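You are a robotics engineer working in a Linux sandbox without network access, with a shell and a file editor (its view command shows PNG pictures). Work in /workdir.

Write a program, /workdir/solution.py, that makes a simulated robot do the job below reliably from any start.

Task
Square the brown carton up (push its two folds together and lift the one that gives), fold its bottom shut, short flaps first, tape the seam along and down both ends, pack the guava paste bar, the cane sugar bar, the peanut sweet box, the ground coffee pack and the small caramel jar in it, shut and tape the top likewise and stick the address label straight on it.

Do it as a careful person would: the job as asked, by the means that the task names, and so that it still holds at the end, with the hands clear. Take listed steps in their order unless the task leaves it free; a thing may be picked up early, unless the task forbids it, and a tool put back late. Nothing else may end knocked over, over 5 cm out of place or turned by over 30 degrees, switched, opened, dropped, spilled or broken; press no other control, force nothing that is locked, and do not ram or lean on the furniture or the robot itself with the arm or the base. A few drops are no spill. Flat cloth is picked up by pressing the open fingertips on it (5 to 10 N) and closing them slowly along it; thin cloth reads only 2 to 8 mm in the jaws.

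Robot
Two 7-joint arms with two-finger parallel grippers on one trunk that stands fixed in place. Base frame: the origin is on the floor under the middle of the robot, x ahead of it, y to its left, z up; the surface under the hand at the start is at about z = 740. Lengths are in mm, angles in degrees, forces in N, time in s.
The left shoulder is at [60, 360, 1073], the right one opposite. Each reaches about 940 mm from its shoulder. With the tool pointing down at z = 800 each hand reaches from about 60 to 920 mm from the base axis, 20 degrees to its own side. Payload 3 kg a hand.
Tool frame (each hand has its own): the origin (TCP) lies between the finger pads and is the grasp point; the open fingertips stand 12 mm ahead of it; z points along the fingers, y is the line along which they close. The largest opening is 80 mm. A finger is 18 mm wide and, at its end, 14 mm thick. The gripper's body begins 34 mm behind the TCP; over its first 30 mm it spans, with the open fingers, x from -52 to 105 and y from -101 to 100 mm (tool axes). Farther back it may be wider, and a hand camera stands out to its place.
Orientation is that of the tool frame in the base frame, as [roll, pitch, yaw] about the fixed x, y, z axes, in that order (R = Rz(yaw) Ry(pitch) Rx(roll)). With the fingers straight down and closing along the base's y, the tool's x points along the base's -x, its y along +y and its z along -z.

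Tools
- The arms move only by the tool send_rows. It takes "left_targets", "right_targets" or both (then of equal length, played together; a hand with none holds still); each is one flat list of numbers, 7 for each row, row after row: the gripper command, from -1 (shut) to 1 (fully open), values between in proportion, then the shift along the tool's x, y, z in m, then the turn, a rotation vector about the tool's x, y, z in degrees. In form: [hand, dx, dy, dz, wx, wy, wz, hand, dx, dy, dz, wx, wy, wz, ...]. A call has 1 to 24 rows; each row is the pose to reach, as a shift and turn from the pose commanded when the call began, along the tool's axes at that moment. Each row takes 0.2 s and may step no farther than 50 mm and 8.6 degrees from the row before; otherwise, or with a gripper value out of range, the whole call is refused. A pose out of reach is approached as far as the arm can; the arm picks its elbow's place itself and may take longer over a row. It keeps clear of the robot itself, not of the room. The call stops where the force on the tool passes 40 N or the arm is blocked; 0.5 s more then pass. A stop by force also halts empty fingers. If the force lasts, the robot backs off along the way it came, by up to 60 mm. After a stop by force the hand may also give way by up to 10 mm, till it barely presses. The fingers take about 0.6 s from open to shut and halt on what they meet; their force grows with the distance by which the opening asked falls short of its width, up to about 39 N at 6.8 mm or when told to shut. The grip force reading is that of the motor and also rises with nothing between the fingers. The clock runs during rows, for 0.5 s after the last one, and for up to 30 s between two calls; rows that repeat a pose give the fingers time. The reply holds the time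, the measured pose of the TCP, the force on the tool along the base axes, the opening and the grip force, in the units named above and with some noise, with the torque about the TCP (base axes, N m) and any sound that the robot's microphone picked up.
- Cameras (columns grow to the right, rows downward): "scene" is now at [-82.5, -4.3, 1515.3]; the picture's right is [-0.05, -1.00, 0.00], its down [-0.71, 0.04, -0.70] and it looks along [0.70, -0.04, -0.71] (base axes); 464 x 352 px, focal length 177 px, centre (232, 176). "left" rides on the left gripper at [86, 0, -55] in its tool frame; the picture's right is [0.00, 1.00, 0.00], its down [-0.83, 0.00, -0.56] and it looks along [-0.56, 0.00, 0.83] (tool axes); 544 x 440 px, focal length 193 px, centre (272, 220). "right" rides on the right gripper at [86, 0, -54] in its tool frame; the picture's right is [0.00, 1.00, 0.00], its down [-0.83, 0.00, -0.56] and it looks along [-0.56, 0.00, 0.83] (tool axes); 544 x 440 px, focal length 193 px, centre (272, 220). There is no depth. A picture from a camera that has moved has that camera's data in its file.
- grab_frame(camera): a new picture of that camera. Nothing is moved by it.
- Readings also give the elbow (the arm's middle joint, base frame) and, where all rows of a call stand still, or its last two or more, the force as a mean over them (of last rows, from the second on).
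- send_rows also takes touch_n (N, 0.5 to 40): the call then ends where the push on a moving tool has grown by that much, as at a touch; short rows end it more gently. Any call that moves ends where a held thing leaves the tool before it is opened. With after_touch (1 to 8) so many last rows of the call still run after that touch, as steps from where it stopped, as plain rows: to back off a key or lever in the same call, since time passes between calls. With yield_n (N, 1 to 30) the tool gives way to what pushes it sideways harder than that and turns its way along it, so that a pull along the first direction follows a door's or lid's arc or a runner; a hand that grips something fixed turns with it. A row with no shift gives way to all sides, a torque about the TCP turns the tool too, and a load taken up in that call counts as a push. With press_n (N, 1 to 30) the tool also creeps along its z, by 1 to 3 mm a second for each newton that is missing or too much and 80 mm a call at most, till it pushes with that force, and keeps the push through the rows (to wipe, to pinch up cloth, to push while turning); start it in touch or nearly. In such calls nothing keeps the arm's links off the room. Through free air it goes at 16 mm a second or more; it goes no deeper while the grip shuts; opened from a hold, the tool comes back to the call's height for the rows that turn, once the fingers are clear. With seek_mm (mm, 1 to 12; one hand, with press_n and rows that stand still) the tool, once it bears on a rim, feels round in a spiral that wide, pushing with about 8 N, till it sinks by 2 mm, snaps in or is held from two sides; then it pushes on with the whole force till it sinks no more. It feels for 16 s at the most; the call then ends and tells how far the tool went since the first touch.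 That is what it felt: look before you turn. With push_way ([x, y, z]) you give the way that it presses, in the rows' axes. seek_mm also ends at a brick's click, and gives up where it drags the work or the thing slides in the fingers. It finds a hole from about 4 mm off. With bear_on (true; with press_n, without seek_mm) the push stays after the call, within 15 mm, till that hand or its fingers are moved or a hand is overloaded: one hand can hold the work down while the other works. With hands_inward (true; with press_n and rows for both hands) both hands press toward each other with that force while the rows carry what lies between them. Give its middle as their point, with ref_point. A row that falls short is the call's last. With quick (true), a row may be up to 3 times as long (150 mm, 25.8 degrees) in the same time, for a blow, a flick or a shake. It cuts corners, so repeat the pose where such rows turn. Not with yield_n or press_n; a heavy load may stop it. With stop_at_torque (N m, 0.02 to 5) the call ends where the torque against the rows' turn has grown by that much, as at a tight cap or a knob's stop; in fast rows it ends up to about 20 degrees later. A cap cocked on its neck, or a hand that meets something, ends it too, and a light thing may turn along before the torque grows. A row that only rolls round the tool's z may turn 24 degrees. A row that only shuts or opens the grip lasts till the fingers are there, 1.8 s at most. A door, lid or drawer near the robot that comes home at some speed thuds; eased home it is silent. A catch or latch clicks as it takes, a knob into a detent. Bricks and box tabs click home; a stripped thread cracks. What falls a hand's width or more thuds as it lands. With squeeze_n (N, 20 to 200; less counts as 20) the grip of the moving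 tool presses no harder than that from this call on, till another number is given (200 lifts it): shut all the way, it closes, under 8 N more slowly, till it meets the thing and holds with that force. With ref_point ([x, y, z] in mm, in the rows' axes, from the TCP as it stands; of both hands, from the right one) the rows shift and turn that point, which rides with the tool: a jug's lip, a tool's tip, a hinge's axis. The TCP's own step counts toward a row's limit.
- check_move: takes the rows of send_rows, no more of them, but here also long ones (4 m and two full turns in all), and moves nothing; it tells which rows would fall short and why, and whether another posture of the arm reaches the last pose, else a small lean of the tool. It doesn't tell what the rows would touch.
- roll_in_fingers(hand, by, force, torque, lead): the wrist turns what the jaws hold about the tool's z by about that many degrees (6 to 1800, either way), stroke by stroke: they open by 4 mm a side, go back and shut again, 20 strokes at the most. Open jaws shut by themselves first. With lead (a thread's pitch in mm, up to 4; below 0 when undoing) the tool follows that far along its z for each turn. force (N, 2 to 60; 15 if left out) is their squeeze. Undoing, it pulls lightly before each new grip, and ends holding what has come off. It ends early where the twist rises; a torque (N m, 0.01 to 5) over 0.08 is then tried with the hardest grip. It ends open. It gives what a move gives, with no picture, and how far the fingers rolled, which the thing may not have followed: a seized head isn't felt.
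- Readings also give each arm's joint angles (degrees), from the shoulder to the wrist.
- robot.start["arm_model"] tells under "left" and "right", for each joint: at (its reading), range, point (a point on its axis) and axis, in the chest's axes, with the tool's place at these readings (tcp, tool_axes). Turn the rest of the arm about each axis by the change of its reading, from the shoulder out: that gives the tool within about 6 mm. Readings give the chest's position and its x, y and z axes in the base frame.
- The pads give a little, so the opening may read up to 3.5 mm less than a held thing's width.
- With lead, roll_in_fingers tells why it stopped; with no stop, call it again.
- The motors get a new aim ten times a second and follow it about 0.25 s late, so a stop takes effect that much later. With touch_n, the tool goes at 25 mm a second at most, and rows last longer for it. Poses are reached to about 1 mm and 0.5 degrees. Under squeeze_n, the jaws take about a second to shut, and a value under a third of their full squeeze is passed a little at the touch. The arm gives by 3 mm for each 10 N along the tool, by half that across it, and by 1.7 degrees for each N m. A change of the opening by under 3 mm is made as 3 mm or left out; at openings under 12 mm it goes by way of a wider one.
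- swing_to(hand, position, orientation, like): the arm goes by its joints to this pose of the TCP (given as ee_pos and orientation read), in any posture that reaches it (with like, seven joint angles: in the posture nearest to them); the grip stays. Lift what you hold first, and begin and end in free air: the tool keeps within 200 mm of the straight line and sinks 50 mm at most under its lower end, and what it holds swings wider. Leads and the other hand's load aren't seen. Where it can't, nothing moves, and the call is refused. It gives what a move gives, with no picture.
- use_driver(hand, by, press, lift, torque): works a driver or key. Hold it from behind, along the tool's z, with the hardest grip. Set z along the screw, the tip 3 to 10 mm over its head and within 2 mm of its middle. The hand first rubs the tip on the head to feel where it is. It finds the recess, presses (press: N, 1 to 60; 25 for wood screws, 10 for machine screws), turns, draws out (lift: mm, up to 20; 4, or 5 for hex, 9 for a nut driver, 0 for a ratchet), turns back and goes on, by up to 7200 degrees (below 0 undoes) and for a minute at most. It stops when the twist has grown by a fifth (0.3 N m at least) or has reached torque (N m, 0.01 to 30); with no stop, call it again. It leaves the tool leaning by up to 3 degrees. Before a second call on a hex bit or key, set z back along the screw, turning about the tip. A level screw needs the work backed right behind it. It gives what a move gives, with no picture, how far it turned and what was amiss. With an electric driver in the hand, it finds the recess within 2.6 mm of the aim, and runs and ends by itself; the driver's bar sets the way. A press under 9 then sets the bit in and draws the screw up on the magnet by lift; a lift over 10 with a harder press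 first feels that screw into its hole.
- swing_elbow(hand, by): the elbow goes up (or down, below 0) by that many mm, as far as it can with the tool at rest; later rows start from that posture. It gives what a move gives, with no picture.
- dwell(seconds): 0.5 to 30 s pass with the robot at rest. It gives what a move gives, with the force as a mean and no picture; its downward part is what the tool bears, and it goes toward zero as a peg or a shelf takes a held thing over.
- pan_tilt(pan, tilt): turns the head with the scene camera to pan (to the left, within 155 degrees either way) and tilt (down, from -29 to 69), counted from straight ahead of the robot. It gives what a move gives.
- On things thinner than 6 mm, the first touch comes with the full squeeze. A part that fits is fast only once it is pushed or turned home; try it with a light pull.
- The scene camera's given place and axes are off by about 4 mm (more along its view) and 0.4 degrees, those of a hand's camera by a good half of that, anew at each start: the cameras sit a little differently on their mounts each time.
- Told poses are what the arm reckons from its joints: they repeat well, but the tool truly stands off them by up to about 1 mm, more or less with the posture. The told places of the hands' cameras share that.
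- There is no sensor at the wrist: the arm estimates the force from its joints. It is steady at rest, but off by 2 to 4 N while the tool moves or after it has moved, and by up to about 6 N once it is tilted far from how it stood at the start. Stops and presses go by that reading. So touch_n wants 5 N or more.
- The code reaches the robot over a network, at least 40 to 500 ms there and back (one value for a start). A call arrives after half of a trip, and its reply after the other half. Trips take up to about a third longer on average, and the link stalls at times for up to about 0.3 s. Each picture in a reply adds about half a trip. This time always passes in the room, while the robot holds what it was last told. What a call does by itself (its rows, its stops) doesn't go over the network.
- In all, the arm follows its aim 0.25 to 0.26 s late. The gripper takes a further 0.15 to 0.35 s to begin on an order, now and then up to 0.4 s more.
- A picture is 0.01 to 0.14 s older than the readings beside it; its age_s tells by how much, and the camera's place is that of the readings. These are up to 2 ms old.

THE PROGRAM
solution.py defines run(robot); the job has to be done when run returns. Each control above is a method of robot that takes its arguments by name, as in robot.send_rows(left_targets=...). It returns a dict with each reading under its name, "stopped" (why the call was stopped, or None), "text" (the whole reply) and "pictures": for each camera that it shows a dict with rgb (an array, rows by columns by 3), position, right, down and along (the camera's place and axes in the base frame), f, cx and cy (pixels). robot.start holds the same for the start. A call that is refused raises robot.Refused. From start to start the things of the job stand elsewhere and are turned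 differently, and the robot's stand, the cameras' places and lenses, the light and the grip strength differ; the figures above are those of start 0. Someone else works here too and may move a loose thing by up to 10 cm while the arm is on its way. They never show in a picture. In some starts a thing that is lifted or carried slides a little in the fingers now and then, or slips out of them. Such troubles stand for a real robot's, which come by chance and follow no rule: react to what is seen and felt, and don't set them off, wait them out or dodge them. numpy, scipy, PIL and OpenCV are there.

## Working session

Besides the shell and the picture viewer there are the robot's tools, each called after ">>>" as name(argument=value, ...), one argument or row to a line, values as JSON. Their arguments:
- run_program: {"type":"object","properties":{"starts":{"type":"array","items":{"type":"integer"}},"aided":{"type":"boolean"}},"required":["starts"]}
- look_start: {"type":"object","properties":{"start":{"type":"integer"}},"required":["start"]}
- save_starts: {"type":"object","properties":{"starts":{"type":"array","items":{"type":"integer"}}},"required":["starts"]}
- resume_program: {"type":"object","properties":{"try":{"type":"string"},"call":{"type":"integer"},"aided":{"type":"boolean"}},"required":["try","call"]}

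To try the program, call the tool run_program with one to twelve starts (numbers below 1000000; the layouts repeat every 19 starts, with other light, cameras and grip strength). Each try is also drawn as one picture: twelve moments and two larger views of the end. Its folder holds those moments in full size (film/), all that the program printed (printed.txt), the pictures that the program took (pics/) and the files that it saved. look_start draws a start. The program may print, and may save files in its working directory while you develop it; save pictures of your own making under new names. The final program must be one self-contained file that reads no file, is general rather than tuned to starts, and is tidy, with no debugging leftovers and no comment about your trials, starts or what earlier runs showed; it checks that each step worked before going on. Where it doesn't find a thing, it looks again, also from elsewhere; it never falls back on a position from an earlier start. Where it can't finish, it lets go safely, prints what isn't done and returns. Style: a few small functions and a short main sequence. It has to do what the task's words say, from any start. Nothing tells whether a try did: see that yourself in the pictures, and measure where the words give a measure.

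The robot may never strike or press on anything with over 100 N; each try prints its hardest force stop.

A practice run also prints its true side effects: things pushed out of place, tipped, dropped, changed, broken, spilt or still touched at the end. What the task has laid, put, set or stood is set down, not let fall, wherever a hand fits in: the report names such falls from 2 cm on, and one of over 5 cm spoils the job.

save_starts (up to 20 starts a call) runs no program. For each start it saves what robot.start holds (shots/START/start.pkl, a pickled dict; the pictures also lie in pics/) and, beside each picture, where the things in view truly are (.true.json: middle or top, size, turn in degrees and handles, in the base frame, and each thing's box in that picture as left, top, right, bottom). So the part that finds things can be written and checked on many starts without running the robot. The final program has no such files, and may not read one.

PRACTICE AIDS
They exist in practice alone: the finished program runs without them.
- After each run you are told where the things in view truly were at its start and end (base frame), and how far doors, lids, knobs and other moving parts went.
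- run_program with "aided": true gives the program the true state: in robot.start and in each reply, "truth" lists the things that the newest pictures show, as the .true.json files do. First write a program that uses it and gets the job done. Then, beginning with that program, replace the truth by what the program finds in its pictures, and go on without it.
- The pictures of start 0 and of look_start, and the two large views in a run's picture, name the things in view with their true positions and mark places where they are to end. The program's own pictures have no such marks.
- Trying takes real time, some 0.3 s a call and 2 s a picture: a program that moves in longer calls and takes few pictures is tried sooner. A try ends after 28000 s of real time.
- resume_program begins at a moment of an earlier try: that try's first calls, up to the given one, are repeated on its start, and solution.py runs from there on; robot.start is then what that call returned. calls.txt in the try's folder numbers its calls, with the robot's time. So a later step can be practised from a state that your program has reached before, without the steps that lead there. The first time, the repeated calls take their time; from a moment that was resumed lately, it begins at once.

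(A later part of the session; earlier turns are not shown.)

View /workdir/runs/002_start1/pics/000_right.png

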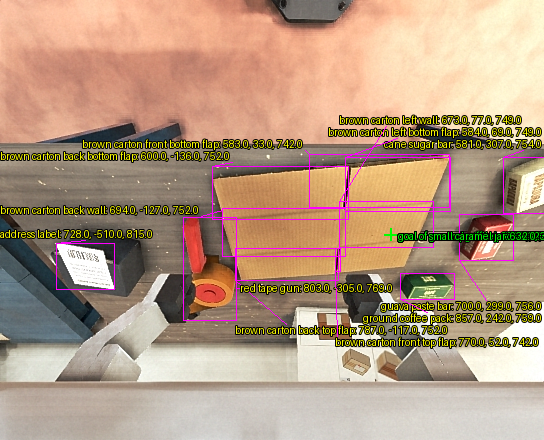

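```bash
cd /workdir; cat > tab.py <<'E'
import json,glob,pickle
allt={}
for s in range(19):
    T={}
    for c in ('scene','right','left'):
        for t in json.load(open(f'shots/{s}/pics/000_{c}.true.json'))['things']:
            T[t['name']]=t
    allt[s]=T
names=sorted({n for T in allt.values() for n in T})
for n in names:
    print(n)
    for s in range(19):
        t=allt[s].get(n)
        if t and (('flap' not in n) or s<3): print('  ',s,{k:v for k,v in t.items() if k not in('name','box','moves','shut_open')})
E
python3 tab.py
```

```text
address label
   0 {'centre': [695.0, -485.0, 815.0], 'size': [76.0, 114.0, 0.0], 'yaw': -90.0, 'tilt': 0, 'foot_top_z': [814.0, 816.0]}
   1 {'centre': [728.0, -510.0, 815.0], 'size': [76.0, 114.0, 0.0], 'yaw': -105.0, 'tilt': 0, 'foot_top_z': [814.0, 816.0]}
   2 {'centre': [695.0, -585.0, 815.0], 'size': [76.0, 114.0, 0.0], 'yaw': -90.0, 'tilt': 0, 'foot_top_z': [814.0, 816.0]}
   3 {'centre': [695.0, -535.0, 815.0], 'size': [76.0, 114.0, 0.0], 'yaw': -90.0, 'tilt': 0, 'foot_top_z': [814.0, 816.0]}
   4 {'centre': [695.0, -385.0, 815.0], 'size': [76.0, 114.0, 0.0], 'yaw': -90.0, 'tilt': 0, 'foot_top_z': [814.0, 816.0]}
   5 {'centre': [665.0, -553.0, 815.0], 'size': [76.0, 114.0, 0.0], 'yaw': -117.0, 'tilt': 0, 'foot_top_z': [814.0, 816.0]}
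   6 {'centre': [674.0, -577.0, 815.0], 'size': [76.0, 114.0, 0.0], 'yaw': -70.0, 'tilt': 0, 'foot_top_z': [814.0, 816.0]}
   7 {'centre': [705.0, -370.0, 815.0], 'size': [76.0, 114.0, 0.0], 'yaw': -115.0, 'tilt': 0, 'foot_top_z': [814.0, 816.0]}
   8 {'centre': [880.0, -528.0, 815.0], 'size': [76.0, 114.0, 0.0], 'yaw': -54.0, 'tilt': 0, 'foot_top_z': [814.0, 816.0]}
   9 {'centre': [695.0, -435.0, 815.0], 'size': [76.0, 114.0, 0.0], 'yaw': -90.0, 'tilt': 0, 'foot_top_z': [814.0, 816.0]}
   10 {'centre': [695.0, -535.0, 815.0], 'size': [76.0, 114.0, 0.0], 'yaw': -90.0, 'tilt': 0, 'foot_top_z': [814.0, 816.0]}
   11 {'centre': [737.0, -493.0, 815.0], 'size': [76.0, 114.0, 0.0], 'yaw': -110.0, 'tilt': 0, 'foot_top_z': [814.0, 816.0]}
   12 {'centre': [737.0, -512.0, 815.0], 'size': [76.0, 114.0, 0.0], 'yaw': -61.0, 'tilt': 0, 'foot_top_z': [814.0, 816.0]}
   13 {'centre': [695.0, -435.0, 815.0], 'size': [76.0, 114.0, 0.0], 'yaw': -90.0, 'tilt': 0, 'foot_top_z': [814.0, 816.0]}
   14 {'centre': [660.0, -624.0, 815.0], 'size': [76.0, 114.0, 0.0], 'yaw': -85.0, 'tilt': 0, 'foot_top_z': [814.0, 816.0]}
   15 {'centre': [765.0, -436.0, 815.0], 'size': [76.0, 114.0, 0.0], 'yaw': -51.0, 'tilt': 0, 'foot_top_z': [814.0, 816.0]}
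   16 {'centre': [715.0, -531.0, 815.0], 'size': [76.0, 114.0, 0.0], 'yaw': -100.0, 'tilt': 0, 'foot_top_z': [814.0, 816.0]}
   17 {'centre': [695.0, -485.0, 815.0], 'size': [76.0, 114.0, 0.0], 'yaw': -90.0, 'tilt': 0, 'foot_top_z': [814.0, 816.0]}
   18 {'centre': [695.0, -485.0, 815.0], 'size': [76.0, 114.0, 0.0], 'yaw': -90.0, 'tilt': 0, 'foot_top_z': [814.0, 816.0]}
brown carton
   1 {'centre': [677.0, 43.0, 742.0], 'size': [240.0, 101.0, 4.0], 'yaw': -84.0, 'tilt': 0, 'foot_top_z': [740.0, 743.0]}
   2 {'centre': [710.0, -25.0, 742.0], 'size': [240.0, 101.0, 4.0], 'yaw': -90.0, 'tilt': 0, 'foot_top_z': [740.0, 743.0]}
   3 {'centre': [710.0, 25.0, 742.0], 'size': [240.0, 101.0, 4.0], 'yaw': -90.0, 'tilt': 0, 'foot_top_z': [740.0, 743.0]}
   5 {'centre': [708.0, 8.0, 742.0], 'size': [240.0, 101.0, 4.0], 'yaw': -80.0, 'tilt': 0, 'foot_top_z': [740.0, 743.0]}
   6 {'centre': [676.0, 15.0, 742.0], 'size': [240.0, 101.0, 4.0], 'yaw': -80.0, 'tilt': 0, 'foot_top_z': [740.0, 743.0]}
   8 {'centre': [682.0, 75.0, 742.0], 'size': [240.0, 101.0, 4.0], 'yaw': -75.0, 'tilt': 0, 'foot_top_z': [740.0, 743.0]}
   10 {'centre': [710.0, 25.0, 742.0], 'size': [240.0, 101.0, 4.0], 'yaw': -90.0, 'tilt': 0, 'foot_top_z': [740.0, 743.0]}
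   12 {'centre': [664.0, 110.0, 742.0], 'size': [240.0, 101.0, 4.0], 'yaw': -76.0, 'tilt': 0, 'foot_top_z': [740.0, 743.0]}
   13 {'centre': [710.0, 125.0, 742.0], 'size': [240.0, 101.0, 4.0], 'yaw': -90.0, 'tilt': 0, 'foot_top_z': [740.0, 743.0]}
   15 {'centre': [652.0, 232.0, 742.0], 'size': [240.0, 101.0, 4.0], 'yaw': -78.0, 'tilt': 0, 'foot_top_z': [740.0, 743.0]}
   16 {'centre': [683.0, 55.0, 742.0], 'size': [240.0, 101.0, 4.0], 'yaw': -86.0, 'tilt': 0, 'foot_top_z': [740.0, 743.0]}
   18 {'centre': [663.0, 72.0, 742.0], 'size': [240.0, 101.0, 4.0], 'yaw': -87.0, 'tilt': 0, 'foot_top_z': [740.0, 743.0]}
brown carton back bottom flap
   0 {'centre': [616.0, -95.0, 752.0], 'handles': [[581.0, -134.0, 752.0]], 'axis': [0.0, -1.0, 0.0], 'pivot': [659.0, -95.0, 752.0], 'now': 0.0}
   1 {'centre': [600.0, -136.0, 752.0], 'handles': [[570.0, -178.0, 752.0]], 'axis': [0.1, -1.0, 0.0], 'pivot': [643.0, -132.0, 752.0], 'now': 0.0}
   2 {'centre': [616.0, -195.0, 752.0], 'handles': [[581.0, -234.0, 752.0]], 'axis': [0.0, -1.0, 0.0], 'pivot': [659.0, -195.0, 752.0], 'now': 0.0}
brown carton back top flap
   0 {'centre': [804.0, -95.0, 752.0], 'handles': [[839.0, -95.0, 752.0]], 'axis': [0.0, 1.0, 0.0], 'pivot': [761.0, -95.0, 752.0], 'now': 0.0}
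   1 {'centre': [787.0, -117.0, 752.0], 'handles': [[822.0, -114.0, 752.0]], 'axis': [-0.1, 1.0, 0.0], 'pivot': [744.0, -122.0, 752.0], 'now': 0.0}
brown carton back wall
   0 {'centre': [710.0, -95.0, 752.0], 'axis': [-1.0, 0.0, 0.0], 'pivot': [710.0, -215.0, 750.0], 'now': 178.0}
   1 {'centre': [694.0, -127.0, 752.0], 'axis': [-1.0, -0.1, 0.0], 'pivot': [706.0, -246.0, 750.0], 'now': 178.0}
   2 {'centre': [710.0, -195.0, 752.0], 'axis': [-1.0, 0.0, 0.0], 'pivot': [710.0, -315.0, 750.0], 'now': 178.0}
   3 {'centre': [710.0, -145.0, 752.0], 'axis': [-1.0, 0.0, 0.0], 'pivot': [710.0, -265.0, 750.0], 'now': 178.0}
   4 {'centre': [710.0, 5.0, 752.0], 'axis': [-1.0, 0.0, 0.0], 'pivot': [710.0, -115.0, 750.0], 'now': 178.0}
   5 {'centre': [737.0, -159.0, 752.0], 'axis': [-0.98, -0.18, 0.0], 'pivot': [758.0, -277.0, 750.0], 'now': 178.0}
   6 {'centre': [707.0, -152.0, 752.0], 'axis': [-0.98, -0.18, 0.0], 'pivot': [728.0, -270.0, 750.0], 'now': 178.0}
   7 {'centre': [698.0, -9.0, 752.0], 'axis': [-0.99, 0.15, 0.0], 'pivot': [679.0, -128.0, 750.0], 'now': 178.0}
   8 {'centre': [727.0, -89.0, 752.0], 'axis': [-0.97, -0.26, 0.0], 'pivot': [758.0, -205.0, 750.0], 'now': 178.0}
   9 {'centre': [710.0, -45.0, 752.0], 'axis': [-1.0, 0.0, 0.0], 'pivot': [710.0, -165.0, 750.0], 'now': 178.0}
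   10 {'centre': [710.0, -145.0, 752.0], 'axis': [-1.0, 0.0, 0.0], 'pivot': [710.0, -265.0, 750.0], 'now': 178.0}
   11 {'centre': [734.0, -117.0, 752.0], 'axis': [-1.0, 0.06, 0.0], 'pivot': [727.0, -236.0, 750.0], 'now': 178.0}
   13 {'centre': [710.0, -45.0, 752.0], 'axis': [-1.0, 0.0, 0.0], 'pivot': [710.0, -165.0, 750.0], 'now': 178.0}
   14 {'centre': [716.0, -172.0, 752.0], 'axis': [-1.0, 0.06, 0.0], 'pivot': [709.0, -292.0, 750.0], 'now': 178.0}
   15 {'centre': [687.0, 66.0, 752.0], 'axis': [-0.98, -0.21, 0.0], 'pivot': [712.0, -51.0, 750.0], 'now': 178.0}
   16 {'centre': [695.0, -115.0, 752.0], 'axis': [-1.0, -0.07, 0.0], 'pivot': [704.0, -234.0, 750.0], 'now': 178.0}
   17 {'centre': [710.0, -95.0, 752.0], 'axis': [-1.0, 0.0, 0.0], 'pivot': [710.0, -215.0, 750.0], 'now': 178.0}
   18 {'centre': [671.0, -98.0, 752.0], 'axis': [-1.0, -0.05, 0.0], 'pivot': [677.0, -217.0, 750.0], 'now': 178.0}
brown carton front bottom flap
   0 {'centre': [616.0, 75.0, 742.0], 'handles': [[581.0, 114.0, 742.0]], 'axis': [0.0, 1.0, 0.0], 'pivot': [659.0, 75.0, 742.0], 'now': 0.0}
   1 {'centre': [583.0, 33.0, 742.0], 'handles': [[545.0, 69.0, 742.0]], 'axis': [-0.1, 1.0, 0.0], 'pivot': [626.0, 37.0, 742.0], 'now': 0.0}
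   2 {'centre': [616.0, -25.0, 742.0], 'handles': [[581.0, 14.0, 742.0]], 'axis': [0.0, 1.0, 0.0], 'pivot': [659.0, -25.0, 742.0], 'now': 0.0}
brown carton front top flap
   0 {'centre': [804.0, 75.0, 742.0], 'handles': [[839.0, 75.0, 742.0]], 'axis': [0.0, -1.0, 0.0], 'pivot': [761.0, 75.0, 742.0], 'now': 0.0}
   1 {'centre': [770.0, 52.0, 742.0], 'handles': [[805.0, 55.0, 742.0]], 'axis': [0.1, -1.0, 0.0], 'pivot': [727.0, 48.0, 742.0], 'now': 0.0}
   2 {'centre': [804.0, -25.0, 742.0], 'handles': [[839.0, -25.0, 742.0]], 'axis': [0.0, -1.0, 0.0], 'pivot': [761.0, -25.0, 742.0], 'now': 0.0}
brown carton inside
   0 {'top': [665.0, 75.0, 828.0], 'size': [228.0, 158.0], 'yaw': -90.0}
   1 {'top': [632.0, 38.0, 828.0], 'size': [228.0, 158.0], 'yaw': -84.0}
   2 {'top': [665.0, -25.0, 828.0], 'size': [228.0, 158.0], 'yaw': -90.0}
   3 {'top': [665.0, 25.0, 828.0], 'size': [228.0, 158.0], 'yaw': -90.0}
   4 {'top': [665.0, 175.0, 828.0], 'size': [228.0, 158.0], 'yaw': -90.0}
   5 {'top': [664.0, 0.0, 828.0], 'size': [228.0, 158.0], 'yaw': -80.0}
   6 {'top': [632.0, 7.0, 828.0], 'size': [228.0, 158.0], 'yaw': -80.0}
   7 {'top': [680.0, 166.0, 828.0], 'size': [228.0, 158.0], 'yaw': -99.0}
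   8 {'top': [639.0, 63.0, 828.0], 'size': [228.0, 158.0], 'yaw': -75.0}
   9 {'top': [665.0, 125.0, 828.0], 'size': [228.0, 158.0], 'yaw': -90.0}
   10 {'top': [665.0, 25.0, 828.0], 'size': [228.0, 158.0], 'yaw': -90.0}
   11 {'top': [699.0, 56.0, 828.0], 'size': [228.0, 158.0], 'yaw': -93.0}
   12 {'top': [621.0, 99.0, 828.0], 'size': [228.0, 158.0], 'yaw': -76.0}
   13 {'top': [665.0, 125.0, 828.0], 'size': [228.0, 158.0], 'yaw': -90.0}
   14 {'top': [682.0, 0.0, 828.0], 'size': [228.0, 158.0], 'yaw': -93.0}
   15 {'top': [609.0, 223.0, 828.0], 'size': [228.0, 158.0], 'yaw': -78.0}
   16 {'top': [639.0, 52.0, 828.0], 'size': [228.0, 158.0], 'yaw': -86.0}
   17 {'top': [665.0, 75.0, 828.0], 'size': [228.0, 158.0], 'yaw': -90.0}
   18 {'top': [619.0, 70.0, 828.0], 'size': [228.0, 158.0], 'yaw': -87.0}
brown carton left bottom flap
   0 {'centre': [620.0, 110.0, 749.0], 'handles': [[585.0, 83.0, 750.0]], 'axis': [0.0, -1.0, 0.03], 'pivot': [663.0, 110.0, 749.0], 'now': 0.0}
   1 {'centre': [584.0, 69.0, 749.0], 'handles': [[552.0, 38.0, 750.0]], 'axis': [0.1, -0.99, 0.03], 'pivot': [627.0, 73.0, 749.0], 'now': 0.0}
   2 {'centre': [620.0, 10.0, 749.0], 'handles': [[585.0, -17.0, 750.0]], 'axis': [0.0, -1.0, 0.03], 'pivot': [663.0, 10.0, 749.0], 'now': 0.0}
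brown carton left top flap
   2 {'centre': [800.0, 10.0, 749.0], 'handles': [[835.0, 10.0, 749.0]], 'axis': [0.0, 1.0, -0.03], 'pivot': [757.0, 10.0, 749.0], 'now': 0.0}
brown carton left wall
   0 {'centre': [710.0, 110.0, 749.0], 'axis': [-1.0, 0.0, 0.0], 'pivot': [710.0, 25.0, 750.0], 'now': 2.0}
   1 {'centre': [673.0, 77.0, 749.0], 'axis': [-1.0, -0.1, 0.0], 'pivot': [682.0, -7.0, 750.0], 'now': 2.0}
   2 {'centre': [710.0, 10.0, 749.0], 'axis': [-1.0, 0.0, 0.0], 'pivot': [710.0, -75.0, 750.0], 'now': 2.0}
   3 {'centre': [710.0, 60.0, 749.0], 'axis': [-1.0, 0.0, 0.0], 'pivot': [710.0, -25.0, 750.0], 'now': 2.0}
   4 {'centre': [710.0, 210.0, 749.0], 'axis': [-1.0, 0.0, 0.0], 'pivot': [710.0, 125.0, 750.0], 'now': 2.0}
   5 {'centre': [701.0, 43.0, 749.0], 'axis': [-0.98, -0.18, 0.0], 'pivot': [716.0, -41.0, 750.0], 'now': 2.0}
   6 {'centre': [669.0, 50.0, 749.0], 'axis': [-0.98, -0.18, 0.0], 'pivot': [685.0, -34.0, 750.0], 'now': 2.0}
   7 {'centre': [729.0, 194.0, 749.0], 'axis': [-0.99, 0.15, 0.0], 'pivot': [716.0, 110.0, 750.0], 'now': 2.0}
   8 {'centre': [673.0, 109.0, 749.0], 'axis': [-0.97, -0.26, 0.0], 'pivot': [695.0, 26.0, 750.0], 'now': 2.0}
   9 {'centre': [710.0, 160.0, 749.0], 'axis': [-1.0, 0.0, 0.0], 'pivot': [710.0, 75.0, 750.0], 'now': 2.0}
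   10 {'centre': [710.0, 60.0, 749.0], 'axis': [-1.0, 0.0, 0.0], 'pivot': [710.0, -25.0, 750.0], 'now': 2.0}
   11 {'centre': [746.0, 88.0, 749.0], 'axis': [-1.0, 0.06, 0.0], 'pivot': [741.0, 3.0, 750.0], 'now': 2.0}
   13 {'centre': [710.0, 160.0, 749.0], 'axis': [-1.0, 0.0, 0.0], 'pivot': [710.0, 75.0, 750.0], 'now': 2.0}
   14 {'centre': [728.0, 33.0, 749.0], 'axis': [-1.0, 0.06, 0.0], 'pivot': [723.0, -52.0, 750.0], 'now': 2.0}
   15 {'centre': [645.0, 267.0, 749.0], 'axis': [-0.98, -0.21, 0.0], 'pivot': [663.0, 183.0, 750.0], 'now': 2.0}
   16 {'centre': [681.0, 90.0, 749.0], 'axis': [-1.0, -0.07, 0.0], 'pivot': [687.0, 5.0, 750.0], 'now': 2.0}
   17 {'centre': [710.0, 110.0, 749.0], 'axis': [-1.0, 0.0, 0.0], 'pivot': [710.0, 25.0, 750.0], 'now': 2.0}
   18 {'centre': [662.0, 107.0, 749.0], 'axis': [-1.0, -0.05, 0.0], 'pivot': [666.0, 22.0, 750.0], 'now': 2.0}
brown carton right bottom flap
   0 {'centre': [620.0, -130.0, 745.0], 'handles': [[585.0, -103.0, 744.0]], 'axis': [0.0, 1.0, -0.03], 'pivot': [663.0, -130.0, 745.0], 'now': -0.0}
cane sugar bar
   0 {'centre': [755.0, 309.0, 754.0], 'size': [85.0, 50.0, 28.0], 'yaw': -83.0, 'tilt': 0, 'foot_top_z': [740.0, 768.0]}
   1 {'centre': [581.0, 307.0, 754.0], 'size': [85.0, 50.0, 28.0], 'yaw': 30.0, 'tilt': 0, 'foot_top_z': [740.0, 768.0]}
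   2 {'centre': [729.0, 157.0, 754.0], 'size': [85.0, 50.0, 28.0], 'yaw': 79.0, 'tilt': 0, 'foot_top_z': [740.0, 768.0]}
   3 {'centre': [889.0, 184.0, 754.0], 'size': [85.0, 50.0, 28.0], 'yaw': 103.0, 'tilt': 0, 'foot_top_z': [740.0, 768.0]}
   4 {'centre': [699.0, 594.0, 754.0], 'size': [85.0, 50.0, 28.0], 'yaw': -83.0, 'tilt': 0, 'foot_top_z': [740.0, 768.0]}
   5 {'centre': [749.0, 217.0, 754.0], 'size': [85.0, 50.0, 28.0], 'yaw': 169.0, 'tilt': 0, 'foot_top_z': [740.0, 768.0]}
   6 {'centre': [860.0, 263.0, 754.0], 'size': [85.0, 50.0, 28.0], 'yaw': -134.0, 'tilt': 0, 'foot_top_z': [740.0, 768.0]}
   7 {'centre': [720.0, 357.0, 754.0], 'size': [85.0, 50.0, 28.0], 'yaw': -85.0, 'tilt': 0, 'foot_top_z': [740.0, 768.0]}
   8 {'centre': [697.0, 403.0, 754.0], 'size': [85.0, 50.0, 28.0], 'yaw': 104.0, 'tilt': 0, 'foot_top_z': [740.0, 768.0]}
   9 {'centre': [769.0, 333.0, 754.0], 'size': [85.0, 50.0, 28.0], 'yaw': 143.0, 'tilt': 0, 'foot_top_z': [740.0, 768.0]}
   10 {'centre': [671.0, 233.0, 754.0], 'size': [85.0, 50.0, 28.0], 'yaw': 81.0, 'tilt': 0, 'foot_top_z': [740.0, 768.0]}
   11 {'centre': [720.0, 366.0, 754.0], 'size': [85.0, 50.0, 28.0], 'yaw': -170.0, 'tilt': 0, 'foot_top_z': [740.0, 768.0]}
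   12 {'centre': [773.0, 333.0, 754.0], 'size': [85.0, 50.0, 28.0], 'yaw': -78.0, 'tilt': 0, 'foot_top_z': [740.0, 768.0]}
   13 {'centre': [688.0, 309.0, 754.0], 'size': [85.0, 50.0, 28.0], 'yaw': -69.0, 'tilt': 0, 'foot_top_z': [740.0, 768.0]}
   14 {'centre': [662.0, 209.0, 754.0], 'size': [85.0, 50.0, 28.0], 'yaw': -66.0, 'tilt': 0, 'foot_top_z': [740.0, 768.0]}
   15 {'centre': [886.0, 426.0, 754.0], 'size': [85.0, 50.0, 28.0], 'yaw': 6.0, 'tilt': 0, 'foot_top_z': [740.0, 768.0]}
   16 {'centre': [720.0, 303.0, 754.0], 'size': [85.0, 50.0, 28.0], 'yaw': -178.0, 'tilt': 0, 'foot_top_z': [740.0, 768.0]}
   17 {'centre': [648.0, 271.0, 754.0], 'size': [85.0, 50.0, 28.0], 'yaw': -12.0, 'tilt': 0, 'foot_top_z': [740.0, 768.0]}
   18 {'centre': [705.0, 280.0, 754.0], 'size': [85.0, 50.0, 28.0], 'yaw': -88.0, 'tilt': 0, 'foot_top_z': [740.0, 768.0]}
ground coffee pack
   0 {'centre': [794.0, 488.0, 759.0], 'size': [95.0, 52.0, 38.0], 'yaw': 75.0, 'tilt': 0, 'foot_top_z': [740.0, 778.0]}
   1 {'centre': [857.0, 242.0, 759.0], 'size': [95.0, 52.0, 38.0], 'yaw': 94.0, 'tilt': 0, 'foot_top_z': [740.0, 778.0]}
   2 {'centre': [698.0, 369.0, 759.0], 'size': [95.0, 52.0, 38.0], 'yaw': -10.0, 'tilt': 0, 'foot_top_z': [740.0, 778.0]}
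   3 {'centre': [784.0, 404.0, 759.0], 'size': [95.0, 52.0, 38.0], 'yaw': -85.0, 'tilt': 0, 'foot_top_z': [740.0, 778.0]}
   4 {'centre': [831.0, 554.0, 759.0], 'size': [95.0, 52.0, 38.0], 'yaw': 152.0, 'tilt': 0, 'foot_top_z': [740.0, 778.0]}
   5 {'centre': [765.0, 371.0, 759.0], 'size': [95.0, 52.0, 38.0], 'yaw': -84.0, 'tilt': 0, 'foot_top_z': [740.0, 778.0]}
   6 {'centre': [865.0, 412.0, 759.0], 'size': [95.0, 52.0, 38.0], 'yaw': 116.0, 'tilt': 0, 'foot_top_z': [740.0, 778.0]}
   7 {'centre': [904.0, 495.0, 759.0], 'size': [95.0, 52.0, 38.0], 'yaw': -53.0, 'tilt': 0, 'foot_top_z': [740.0, 778.0]}
   8 {'centre': [830.0, 305.0, 759.0], 'size': [95.0, 52.0, 38.0], 'yaw': -80.0, 'tilt': 0, 'foot_top_z': [740.0, 778.0]}
   9 {'centre': [739.0, 458.0, 759.0], 'size': [95.0, 52.0, 38.0], 'yaw': 68.0, 'tilt': 0, 'foot_top_z': [740.0, 778.0]}
   10 {'centre': [708.0, 439.0, 759.0], 'size': [95.0, 52.0, 38.0], 'yaw': -9.0, 'tilt': 0, 'foot_top_z': [740.0, 778.0]}
   11 {'centre': [904.0, 438.0, 759.0], 'size': [95.0, 52.0, 38.0], 'yaw': -96.0, 'tilt': 0, 'foot_top_z': [740.0, 778.0]}
   12 {'centre': [875.0, 444.0, 759.0], 'size': [95.0, 52.0, 38.0], 'yaw': 156.0, 'tilt': 0, 'foot_top_z': [740.0, 778.0]}
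   13 {'centre': [736.0, 512.0, 759.0], 'size': [95.0, 52.0, 38.0], 'yaw': 178.0, 'tilt': 0, 'foot_top_z': [740.0, 778.0]}
   14 {'centre': [815.0, 351.0, 759.0], 'size': [95.0, 52.0, 38.0], 'yaw': -49.0, 'tilt': 0, 'foot_top_z': [740.0, 778.0]}
   15 {'centre': [807.0, 594.0, 759.0], 'size': [95.0, 52.0, 38.0], 'yaw': -158.0, 'tilt': 0, 'foot_top_z': [740.0, 778.0]}
   16 {'centre': [594.0, 288.0, 759.0], 'size': [95.0, 52.0, 38.0], 'yaw': -52.0, 'tilt': 0, 'foot_top_z': [740.0, 778.0]}
   17 {'centre': [712.0, 410.0, 759.0], 'size': [95.0, 52.0, 38.0], 'yaw': -14.0, 'tilt': 0, 'foot_top_z': [740.0, 778.0]}
   18 {'centre': [736.0, 390.0, 759.0], 'size': [95.0, 52.0, 38.0], 'yaw': 148.0, 'tilt': 0, 'foot_top_z': [740.0, 778.0]}
guava paste bar
   0 {'centre': [575.0, 258.0, 756.0], 'size': [95.0, 48.0, 32.0], 'yaw': -54.0, 'tilt': 0, 'foot_top_z': [740.0, 772.0]}
   1 {'centre': [700.0, 299.0, 756.0], 'size': [95.0, 48.0, 32.0], 'yaw': 13.0, 'tilt': 0, 'foot_top_z': [740.0, 772.0]}
   2 {'centre': [610.0, 180.0, 756.0], 'size': [95.0, 48.0, 32.0], 'yaw': -88.0, 'tilt': 0, 'foot_top_z': [740.0, 772.0]}
   3 {'centre': [640.0, 247.0, 756.0], 'size': [95.0, 48.0, 32.0], 'yaw': 70.0, 'tilt': 0, 'foot_top_z': [740.0, 772.0]}
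   4 {'centre': [705.0, 369.0, 756.0], 'size': [95.0, 48.0, 32.0], 'yaw': -170.0, 'tilt': 0, 'foot_top_z': [740.0, 772.0]}
   5 {'centre': [644.0, 219.0, 756.0], 'size': [95.0, 48.0, 32.0], 'yaw': -94.0, 'tilt': 0, 'foot_top_z': [740.0, 772.0]}
   6 {'centre': [622.0, 216.0, 756.0], 'size': [95.0, 48.0, 32.0], 'yaw': 133.0, 'tilt': 0, 'foot_top_z': [740.0, 772.0]}
   7 {'centre': [609.0, 428.0, 756.0], 'size': [95.0, 48.0, 32.0], 'yaw': 155.0, 'tilt': 0, 'foot_top_z': [740.0, 772.0]}
   8 {'centre': [616.0, 301.0, 756.0], 'size': [95.0, 48.0, 32.0], 'yaw': -99.0, 'tilt': 0, 'foot_top_z': [740.0, 772.0]}
   9 {'centre': [670.0, 318.0, 756.0], 'size': [95.0, 48.0, 32.0], 'yaw': 95.0, 'tilt': 0, 'foot_top_z': [740.0, 772.0]}
   10 {'centre': [806.0, 346.0, 756.0], 'size': [95.0, 48.0, 32.0], 'yaw': -155.0, 'tilt': 0, 'foot_top_z': [740.0, 772.0]}
   11 {'centre': [605.0, 365.0, 756.0], 'size': [95.0, 48.0, 32.0], 'yaw': 52.0, 'tilt': 0, 'foot_top_z': [740.0, 772.0]}
   12 {'centre': [606.0, 307.0, 756.0], 'size': [95.0, 48.0, 32.0], 'yaw': -79.0, 'tilt': 0, 'foot_top_z': [740.0, 772.0]}
   13 {'centre': [599.0, 365.0, 756.0], 'size': [95.0, 48.0, 32.0], 'yaw': -108.0, 'tilt': 0, 'foot_top_z': [740.0, 772.0]}
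   14 {'centre': [571.0, 178.0, 756.0], 'size': [95.0, 48.0, 32.0], 'yaw': -99.0, 'tilt': 0, 'foot_top_z': [740.0, 772.0]}
   15 {'centre': [625.0, 439.0, 756.0], 'size': [95.0, 48.0, 32.0], 'yaw': -43.0, 'tilt': 0, 'foot_top_z': [740.0, 772.0]}
   16 {'centre': [630.0, 424.0, 756.0], 'size': [95.0, 48.0, 32.0], 'yaw': 46.0, 'tilt': 0, 'foot_top_z': [740.0, 772.0]}
   17 {'centre': [888.0, 256.0, 756.0], 'size': [95.0, 48.0, 32.0], 'yaw': 135.0, 'tilt': 0, 'foot_top_z': [740.0, 772.0]}
   18 {'centre': [610.0, 280.0, 756.0], 'size': [95.0, 48.0, 32.0], 'yaw': -88.0, 'tilt': 0, 'foot_top_z': [740.0, 772.0]}
label feeder
   3 {'centre': [721.0, -535.0, 777.0], 'size': [120.0, 118.0, 75.0], 'yaw': -90.0, 'tilt': 0, 'foot_top_z': [740.0, 815.0]}
   9 {'centre': [721.0, -435.0, 777.0], 'size': [120.0, 118.0, 75.0], 'yaw': -90.0, 'tilt': 0, 'foot_top_z': [740.0, 815.0]}
peanut sweet box
   0 {'centre': [847.0, 295.0, 757.0], 'size': [90.0, 45.0, 34.0], 'yaw': 52.0, 'tilt': 0, 'foot_top_z': [740.0, 774.0]}
   1 {'centre': [703.0, 540.0, 757.0], 'size': [90.0, 45.0, 34.0], 'yaw': 98.0, 'tilt': 0, 'foot_top_z': [740.0, 774.0]}
   2 {'centre': [841.0, 340.0, 757.0], 'size': [90.0, 45.0, 34.0], 'yaw': -168.0, 'tilt': 0, 'foot_top_z': [740.0, 774.0]}
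   3 {'centre': [727.0, 263.0, 757.0], 'size': [90.0, 45.0, 34.0], 'yaw': 109.0, 'tilt': 0, 'foot_top_z': [740.0, 774.0]}
   4 {'centre': [860.0, 403.0, 757.0], 'size': [90.0, 45.0, 34.0], 'yaw': -34.0, 'tilt': 0, 'foot_top_z': [740.0, 774.0]}
   5 {'centre': [934.0, 243.0, 757.0], 'size': [90.0, 45.0, 34.0], 'yaw': -67.0, 'tilt': 0, 'foot_top_z': [740.0, 774.0]}
   6 {'centre': [738.0, 280.0, 757.0], 'size': [90.0, 45.0, 34.0], 'yaw': -119.0, 'tilt': 0, 'foot_top_z': [740.0, 774.0]}
   7 {'centre': [840.0, 366.0, 757.0], 'size': [90.0, 45.0, 34.0], 'yaw': -103.0, 'tilt': 0, 'foot_top_z': [740.0, 774.0]}
   8 {'centre': [918.0, 271.0, 757.0], 'size': [90.0, 45.0, 34.0], 'yaw': 93.0, 'tilt': 0, 'foot_top_z': [740.0, 774.0]}
   9 {'centre': [866.0, 470.0, 757.0], 'size': [90.0, 45.0, 34.0], 'yaw': 98.0, 'tilt': 0, 'foot_top_z': [740.0, 774.0]}
   10 {'centre': [859.0, 243.0, 757.0], 'size': [90.0, 45.0, 34.0], 'yaw': 49.0, 'tilt': 0, 'foot_top_z': [740.0, 774.0]}
   11 {'centre': [710.0, 478.0, 757.0], 'size': [90.0, 45.0, 34.0], 'yaw': 5.0, 'tilt': 0, 'foot_top_z': [740.0, 774.0]}
   12 {'centre': [928.0, 256.0, 757.0], 'size': [90.0, 45.0, 34.0], 'yaw': -74.0, 'tilt': 0, 'foot_top_z': [740.0, 774.0]}
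   13 {'centre': [890.0, 330.0, 757.0], 'size': [90.0, 45.0, 34.0], 'yaw': -9.0, 'tilt': 0, 'foot_top_z': [740.0, 774.0]}
   14 {'centre': [845.0, 184.0, 757.0], 'size': [90.0, 45.0, 34.0], 'yaw': -68.0, 'tilt': 0, 'foot_top_z': [740.0, 774.0]}
   15 {'centre': [636.0, 630.0, 757.0], 'size': [90.0, 45.0, 34.0], 'yaw': -101.0, 'tilt': 0, 'foot_top_z': [740.0, 774.0]}
   16 {'centre': [870.0, 240.0, 757.0], 'size': [90.0, 45.0, 34.0], 'yaw': 106.0, 'tilt': 0, 'foot_top_z': [740.0, 774.0]}
   17 {'centre': [821.0, 438.0, 757.0], 'size': [90.0, 45.0, 34.0], 'yaw': -116.0, 'tilt': 0, 'foot_top_z': [740.0, 774.0]}
   18 {'centre': [867.0, 281.0, 757.0], 'size': [90.0, 45.0, 34.0], 'yaw': 126.0, 'tilt': 0, 'foot_top_z': [740.0, 774.0]}
red tape gun
   0 {'centre': [724.0, -316.0, 769.0], 'size': [307.0, 125.0, 58.0], 'yaw': 2.0, 'tilt': 0, 'foot_top_z': [740.0, 798.0], 'handles': [[631.0, -337.0, 769.0]]}
   1 {'centre': [803.0, -305.0, 769.0], 'size': [307.0, 125.0, 58.0], 'yaw': -5.0, 'tilt': 0, 'foot_top_z': [740.0, 798.0], 'handles': [[708.0, -313.0, 769.0]]}
   3 {'centre': [724.0, -366.0, 769.0], 'size': [307.0, 125.0, 58.0], 'yaw': 2.0, 'tilt': 0, 'foot_top_z': [740.0, 798.0], 'handles': [[631.0, -387.0, 769.0]]}
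   4 {'centre': [724.0, -216.0, 769.0], 'size': [307.0, 125.0, 58.0], 'yaw': 2.0, 'tilt': 0, 'foot_top_z': [740.0, 798.0], 'handles': [[631.0, -237.0, 769.0]]}
   5 {'centre': [766.0, -328.0, 769.0], 'size': [307.0, 125.0, 58.0], 'yaw': -9.0, 'tilt': 0, 'foot_top_z': [740.0, 798.0], 'handles': [[671.0, -330.0, 769.0]]}
   6 {'centre': [739.0, -374.0, 769.0], 'size': [307.0, 125.0, 58.0], 'yaw': 0.0, 'tilt': 0, 'foot_top_z': [740.0, 798.0], 'handles': [[646.0, -390.0, 769.0]]}
   7 {'centre': [751.0, -200.0, 769.0], 'size': [307.0, 125.0, 58.0], 'yaw': -8.0, 'tilt': 0, 'foot_top_z': [740.0, 798.0], 'handles': [[656.0, -204.0, 769.0]]}
   8 {'centre': [803.0, -317.0, 769.0], 'size': [307.0, 125.0, 58.0], 'yaw': 2.0, 'tilt': 0, 'foot_top_z': [740.0, 798.0], 'handles': [[711.0, -337.0, 769.0]]}
   9 {'centre': [724.0, -266.0, 769.0], 'size': [307.0, 125.0, 58.0], 'yaw': 2.0, 'tilt': 0, 'foot_top_z': [740.0, 798.0], 'handles': [[631.0, -287.0, 769.0]]}
   10 {'centre': [724.0, -366.0, 769.0], 'size': [307.0, 125.0, 58.0], 'yaw': 2.0, 'tilt': 0, 'foot_top_z': [740.0, 798.0], 'handles': [[631.0, -387.0, 769.0]]}
   11 {'centre': [743.0, -320.0, 769.0], 'size': [307.0, 125.0, 58.0], 'yaw': -1.0, 'tilt': 0, 'foot_top_z': [740.0, 798.0], 'handles': [[649.0, -337.0, 769.0]]}
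   13 {'centre': [724.0, -266.0, 769.0], 'size': [307.0, 125.0, 58.0], 'yaw': 2.0, 'tilt': 0, 'foot_top_z': [740.0, 798.0], 'handles': [[631.0, -287.0, 769.0]]}
   14 {'centre': [741.0, -424.0, 769.0], 'size': [307.0, 125.0, 58.0], 'yaw': 8.0, 'tilt': 0, 'foot_top_z': [740.0, 798.0], 'handles': [[651.0, -455.0, 769.0]]}
   15 {'centre': [714.0, -205.0, 769.0], 'size': [307.0, 125.0, 58.0], 'yaw': 12.0, 'tilt': 0, 'foot_top_z': [740.0, 798.0], 'handles': [[627.0, -242.0, 769.0]]}
   17 {'centre': [724.0, -316.0, 769.0], 'size': [307.0, 125.0, 58.0], 'yaw': 2.0, 'tilt': 0, 'foot_top_z': [740.0, 798.0], 'handles': [[631.0, -337.0, 769.0]]}
small caramel jar
   0 {'centre': [665.0, 386.0, 770.0], 'size': [52.0, 52.0, 60.0], 'yaw': -84.0, 'tilt': 0, 'foot_top_z': [740.0, 800.0]}
   1 {'centre': [581.0, 513.0, 770.0], 'size': [52.0, 52.0, 60.0], 'yaw': -90.0, 'tilt': 0, 'foot_top_z': [740.0, 800.0]}
   2 {'centre': [868.0, 136.0, 770.0], 'size': [52.0, 52.0, 60.0], 'yaw': -170.0, 'tilt': 0, 'foot_top_z': [740.0, 800.0]}
   3 {'centre': [615.0, 386.0, 770.0], 'size': [52.0, 52.0, 60.0], 'yaw': -27.0, 'tilt': 0, 'foot_top_z': [740.0, 800.0]}
   4 {'centre': [570.0, 477.0, 770.0], 'size': [52.0, 52.0, 60.0], 'yaw': -170.0, 'tilt': 0, 'foot_top_z': [740.0, 800.0]}
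   5 {'centre': [865.0, 455.0, 770.0], 'size': [52.0, 52.0, 60.0], 'yaw': -39.0, 'tilt': 0, 'foot_top_z': [740.0, 800.0]}
   6 {'centre': [680.0, 434.0, 770.0], 'size': [52.0, 52.0, 60.0], 'yaw': -130.0, 'tilt': 0, 'foot_top_z': [740.0, 800.0]}
   7 {'centre': [737.0, 530.0, 770.0], 'size': [52.0, 52.0, 60.0], 'yaw': -31.0, 'tilt': 0, 'foot_top_z': [740.0, 800.0]}
   8 {'centre': [715.0, 301.0, 770.0], 'size': [52.0, 52.0, 60.0], 'yaw': -162.0, 'tilt': 0, 'foot_top_z': [740.0, 800.0]}
   9 {'centre': [567.0, 366.0, 770.0], 'size': [52.0, 52.0, 60.0], 'yaw': 1.0, 'tilt': 0, 'foot_top_z': [740.0, 800.0]}
   10 {'centre': [587.0, 319.0, 770.0], 'size': [52.0, 52.0, 60.0], 'yaw': 78.0, 'tilt': 0, 'foot_top_z': [740.0, 800.0]}
   11 {'centre': [844.0, 301.0, 770.0], 'size': [52.0, 52.0, 60.0], 'yaw': 30.0, 'tilt': 0, 'foot_top_z': [740.0, 800.0]}
   12 {'centre': [601.0, 459.0, 770.0], 'size': [52.0, 52.0, 60.0], 'yaw': -116.0, 'tilt': 0, 'foot_top_z': [740.0, 800.0]}
   13 {'centre': [615.0, 477.0, 770.0], 'size': [52.0, 52.0, 60.0], 'yaw': -46.0, 'tilt': 0, 'foot_top_z': [740.0, 800.0]}
   14 {'centre': [576.0, 306.0, 770.0], 'size': [52.0, 52.0, 60.0], 'yaw': -73.0, 'tilt': 0, 'foot_top_z': [740.0, 800.0]}
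   15 {'centre': [554.0, 548.0, 770.0], 'size': [52.0, 52.0, 60.0], 'yaw': 88.0, 'tilt': 0, 'foot_top_z': [740.0, 800.0]}
   16 {'centre': [847.0, 346.0, 770.0], 'size': [52.0, 52.0, 60.0], 'yaw': 140.0, 'tilt': 0, 'foot_top_z': [740.0, 800.0]}
   17 {'centre': [658.0, 490.0, 770.0], 'size': [52.0, 52.0, 60.0], 'yaw': -168.0, 'tilt': 0, 'foot_top_z': [740.0, 800.0]}
   18 {'centre': [571.0, 403.0, 770.0], 'size': [52.0, 52.0, 60.0], 'yaw': -113.0, 'tilt': 0, 'foot_top_z': [740.0, 800.0]}
```

```bash
cd /workdir; python3 -c "
import pickle,cv2,numpy as np
ims=[]
for s in range(19):
    d=pickle.load(open(f'shots/{s}/start.pkl','rb'))
    print(s,d['left_ee_pos'],d['right_ee_pos'],d['chest position'],d['head pan, tilt'],[round(p['f'],1) for p in d['pictures'].values()],d['pictures']['scene']['position'],[p['rgb'].shape for p in d['pictures'].values()])
    ims.append(d['pictures']['right']['rgb'][110:400])
ims.append(ims[0]*0)
M=np.vstack([np.hstack(ims[i*4:i*4+4]) for i in range(5)])
cv2.imwrite('pics/all_right.png',M[...,::-1])
d=pickle.load(open(f'shots/0/start.pkl','rb'))
cv2.imwrite('pics/s0.png',cv2.resize(d['pictures']['scene']['rgb'][80:240,110:370],None,fx=5,fy=5,interpolation=cv2.INTER_CUBIC)[...,::-1])
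"
```

```text
0 [432.9, 300.3, 1034.2] [534.8, -82.5, 996.7] [0.0, -0.0, 1072.9] [-3.1, 45.6] [177.1, 193.2, 193.2] [ -82.5   -4.3 1515.3] [(352, 464, 3), (440, 544, 3), (440, 544, 3)]
1 [511.4, 374.7, 1026.6] [522.2, -153.5, 1019.2] [-0.2, -0.1, 1073.0] [4.6, 42.3] [181.4, 193.2, 193.2] [ -79.9    6.7 1520.1] [(352, 464, 3), (440, 544, 3), (440, 544, 3)]
2 [600.1, 226.8, 997.9] [468.4, -227.7, 1069.2] [-0.0, 0.0, 1073.2] [-8.2, 36.6] [218.0, 193.2, 193.2] [ -76.7  -12.6 1528.7] [(352, 464, 3), (440, 544, 3), (440, 544, 3)]
3 [609.9, 307.2, 1072.0] [651.4, -250.9, 1011.8] [0.1, 0.1, 1072.9] [-0.5, 44.5] [236.8, 193.2, 193.2] [-8.1400e+01 -7.0000e-01  1.5169e+03] [(352, 464, 3), (440, 544, 3), (440, 544, 3)]
4 [473.5, 365.0, 1046.4] [480.8, -69.3, 1027.2] [0.1, -0.1, 1073.1] [2.9, 45.1] [186.4, 193.2, 193.2] [ -82.     4.1 1516. ] [(352, 464, 3), (440, 544, 3), (440, 544, 3)]
5 [597.3, 317.5, 1050.8] [652.7, -201.3, 1034.6] [-0.0, 0.0, 1072.9] [-5.4, 42.3] [178.9, 193.2, 193.2] [ -80.1   -7.9 1520.1] [(352, 464, 3), (440, 544, 3), (440, 544, 3)]
6 [556.0, 339.8, 1101.6] [633.7, -146.9, 1029.5] [0.1, 0.1, 1073.0] [-2.9, 44.4] [223.1, 193.2, 193.2] [ -81.4   -4.2 1517. ] [(352, 464, 3), (440, 544, 3), (440, 544, 3)]
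7 [483.1, 338.4, 1093.0] [631.3, -0.6, 1103.2] [-0.1, -0.1, 1073.0] [1.4, 42.7] [181.9, 193.2, 193.2] [ -80.1    2.1 1519.4] [(352, 464, 3), (440, 544, 3), (440, 544, 3)]
8 [415.6, 309.4, 1032.2] [595.5, -199.7, 1072.1] [-0.1, 0.0, 1073.0] [0.2, 41.5] [178.4, 193.2, 193.2] [-7.9000e+01  2.0000e-01  1.5213e+03] [(352, 464, 3), (440, 544, 3), (440, 544, 3)]
9 [488.5, 314.5, 1068.2] [608.3, -133.2, 1050.0] [0.1, -0.2, 1073.0] [-0.6, 44.5] [213.8, 193.2, 193.2] [-8.140e+01 -8.000e-01  1.517e+03] [(352, 464, 3), (440, 544, 3), (440, 544, 3)]
10 [326.6, 685.0, 1002.0] [561.3, -130.2, 1065.4] [0.0, -0.1, 1073.0] [-3.0, 45.4] [181.8, 193.2, 193.2] [ -82.3   -4.2 1515.6] [(352, 464, 3), (440, 544, 3), (440, 544, 3)]
11 [487.9, 403.4, 1102.7] [663.6, -167.5, 1090.3] [0.1, -0.1, 1072.9] [2.1, 41.7] [195.5, 193.2, 193.2] [ -79.3    3.2 1520.9] [(352, 464, 3), (440, 544, 3), (440, 544, 3)]
12 [297.5, 706.6, 1045.6] [407.5, -47.2, 1100.9] [-0.1, -0.1, 1073.0] [-0.5, 43.2] [201.4, 193.2, 193.2] [-8.0500e+01 -7.0000e-01  1.5187e+03] [(352, 464, 3), (440, 544, 3), (440, 544, 3)]
13 [511.6, 412.5, 1059.7] [479.4, -74.0, 1040.2] [-0.2, 0.2, 1073.1] [2.7, 43.0] [215.8, 193.2, 193.2] [ -80.3    3.9 1519. ] [(352, 464, 3), (440, 544, 3), (440, 544, 3)]
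14 [509.5, 218.0, 1024.6] [506.1, -223.9, 1050.0] [0.1, 0.2, 1073.0] [-8.7, 45.4] [229.6, 193.2, 193.2] [ -83.1  -12.4 1515.6] [(352, 464, 3), (440, 544, 3), (440, 544, 3)]
15 [226.4, 745.2, 1066.1] [520.0, 18.4, 1018.4] [-0.0, -0.1, 1073.1] [5.5, 42.2] [219.6, 193.2, 193.2] [ -80.     8.1 1520.2] [(352, 464, 3), (440, 544, 3), (440, 544, 3)]
16 [504.9, 300.4, 1049.5] [605.9, -128.6, 1028.1] [-0.0, 0.1, 1073.1] [-1.2, 43.6] [212.7, 193.2, 193.2] [ -80.7   -1.7 1518.2] [(352, 464, 3), (440, 544, 3), (440, 544, 3)]
17 [547.5, 317.1, 1064.7] [668.5, -137.4, 1102.6] [-0.1, -0.1, 1073.0] [1.7, 42.2] [183.7, 193.2, 193.2] [ -79.7    2.5 1520.2] [(352, 464, 3), (440, 544, 3), (440, 544, 3)]
18 [527.6, 356.5, 1011.1] [480.3, -70.3, 1046.5] [-0.0, 0.0, 1073.0] [-3.9, 39.8] [229.4, 193.2, 193.2] [ -78.1   -5.8 1523.7] [(352, 464, 3), (440, 544, 3), (440, 544, 3)]
```

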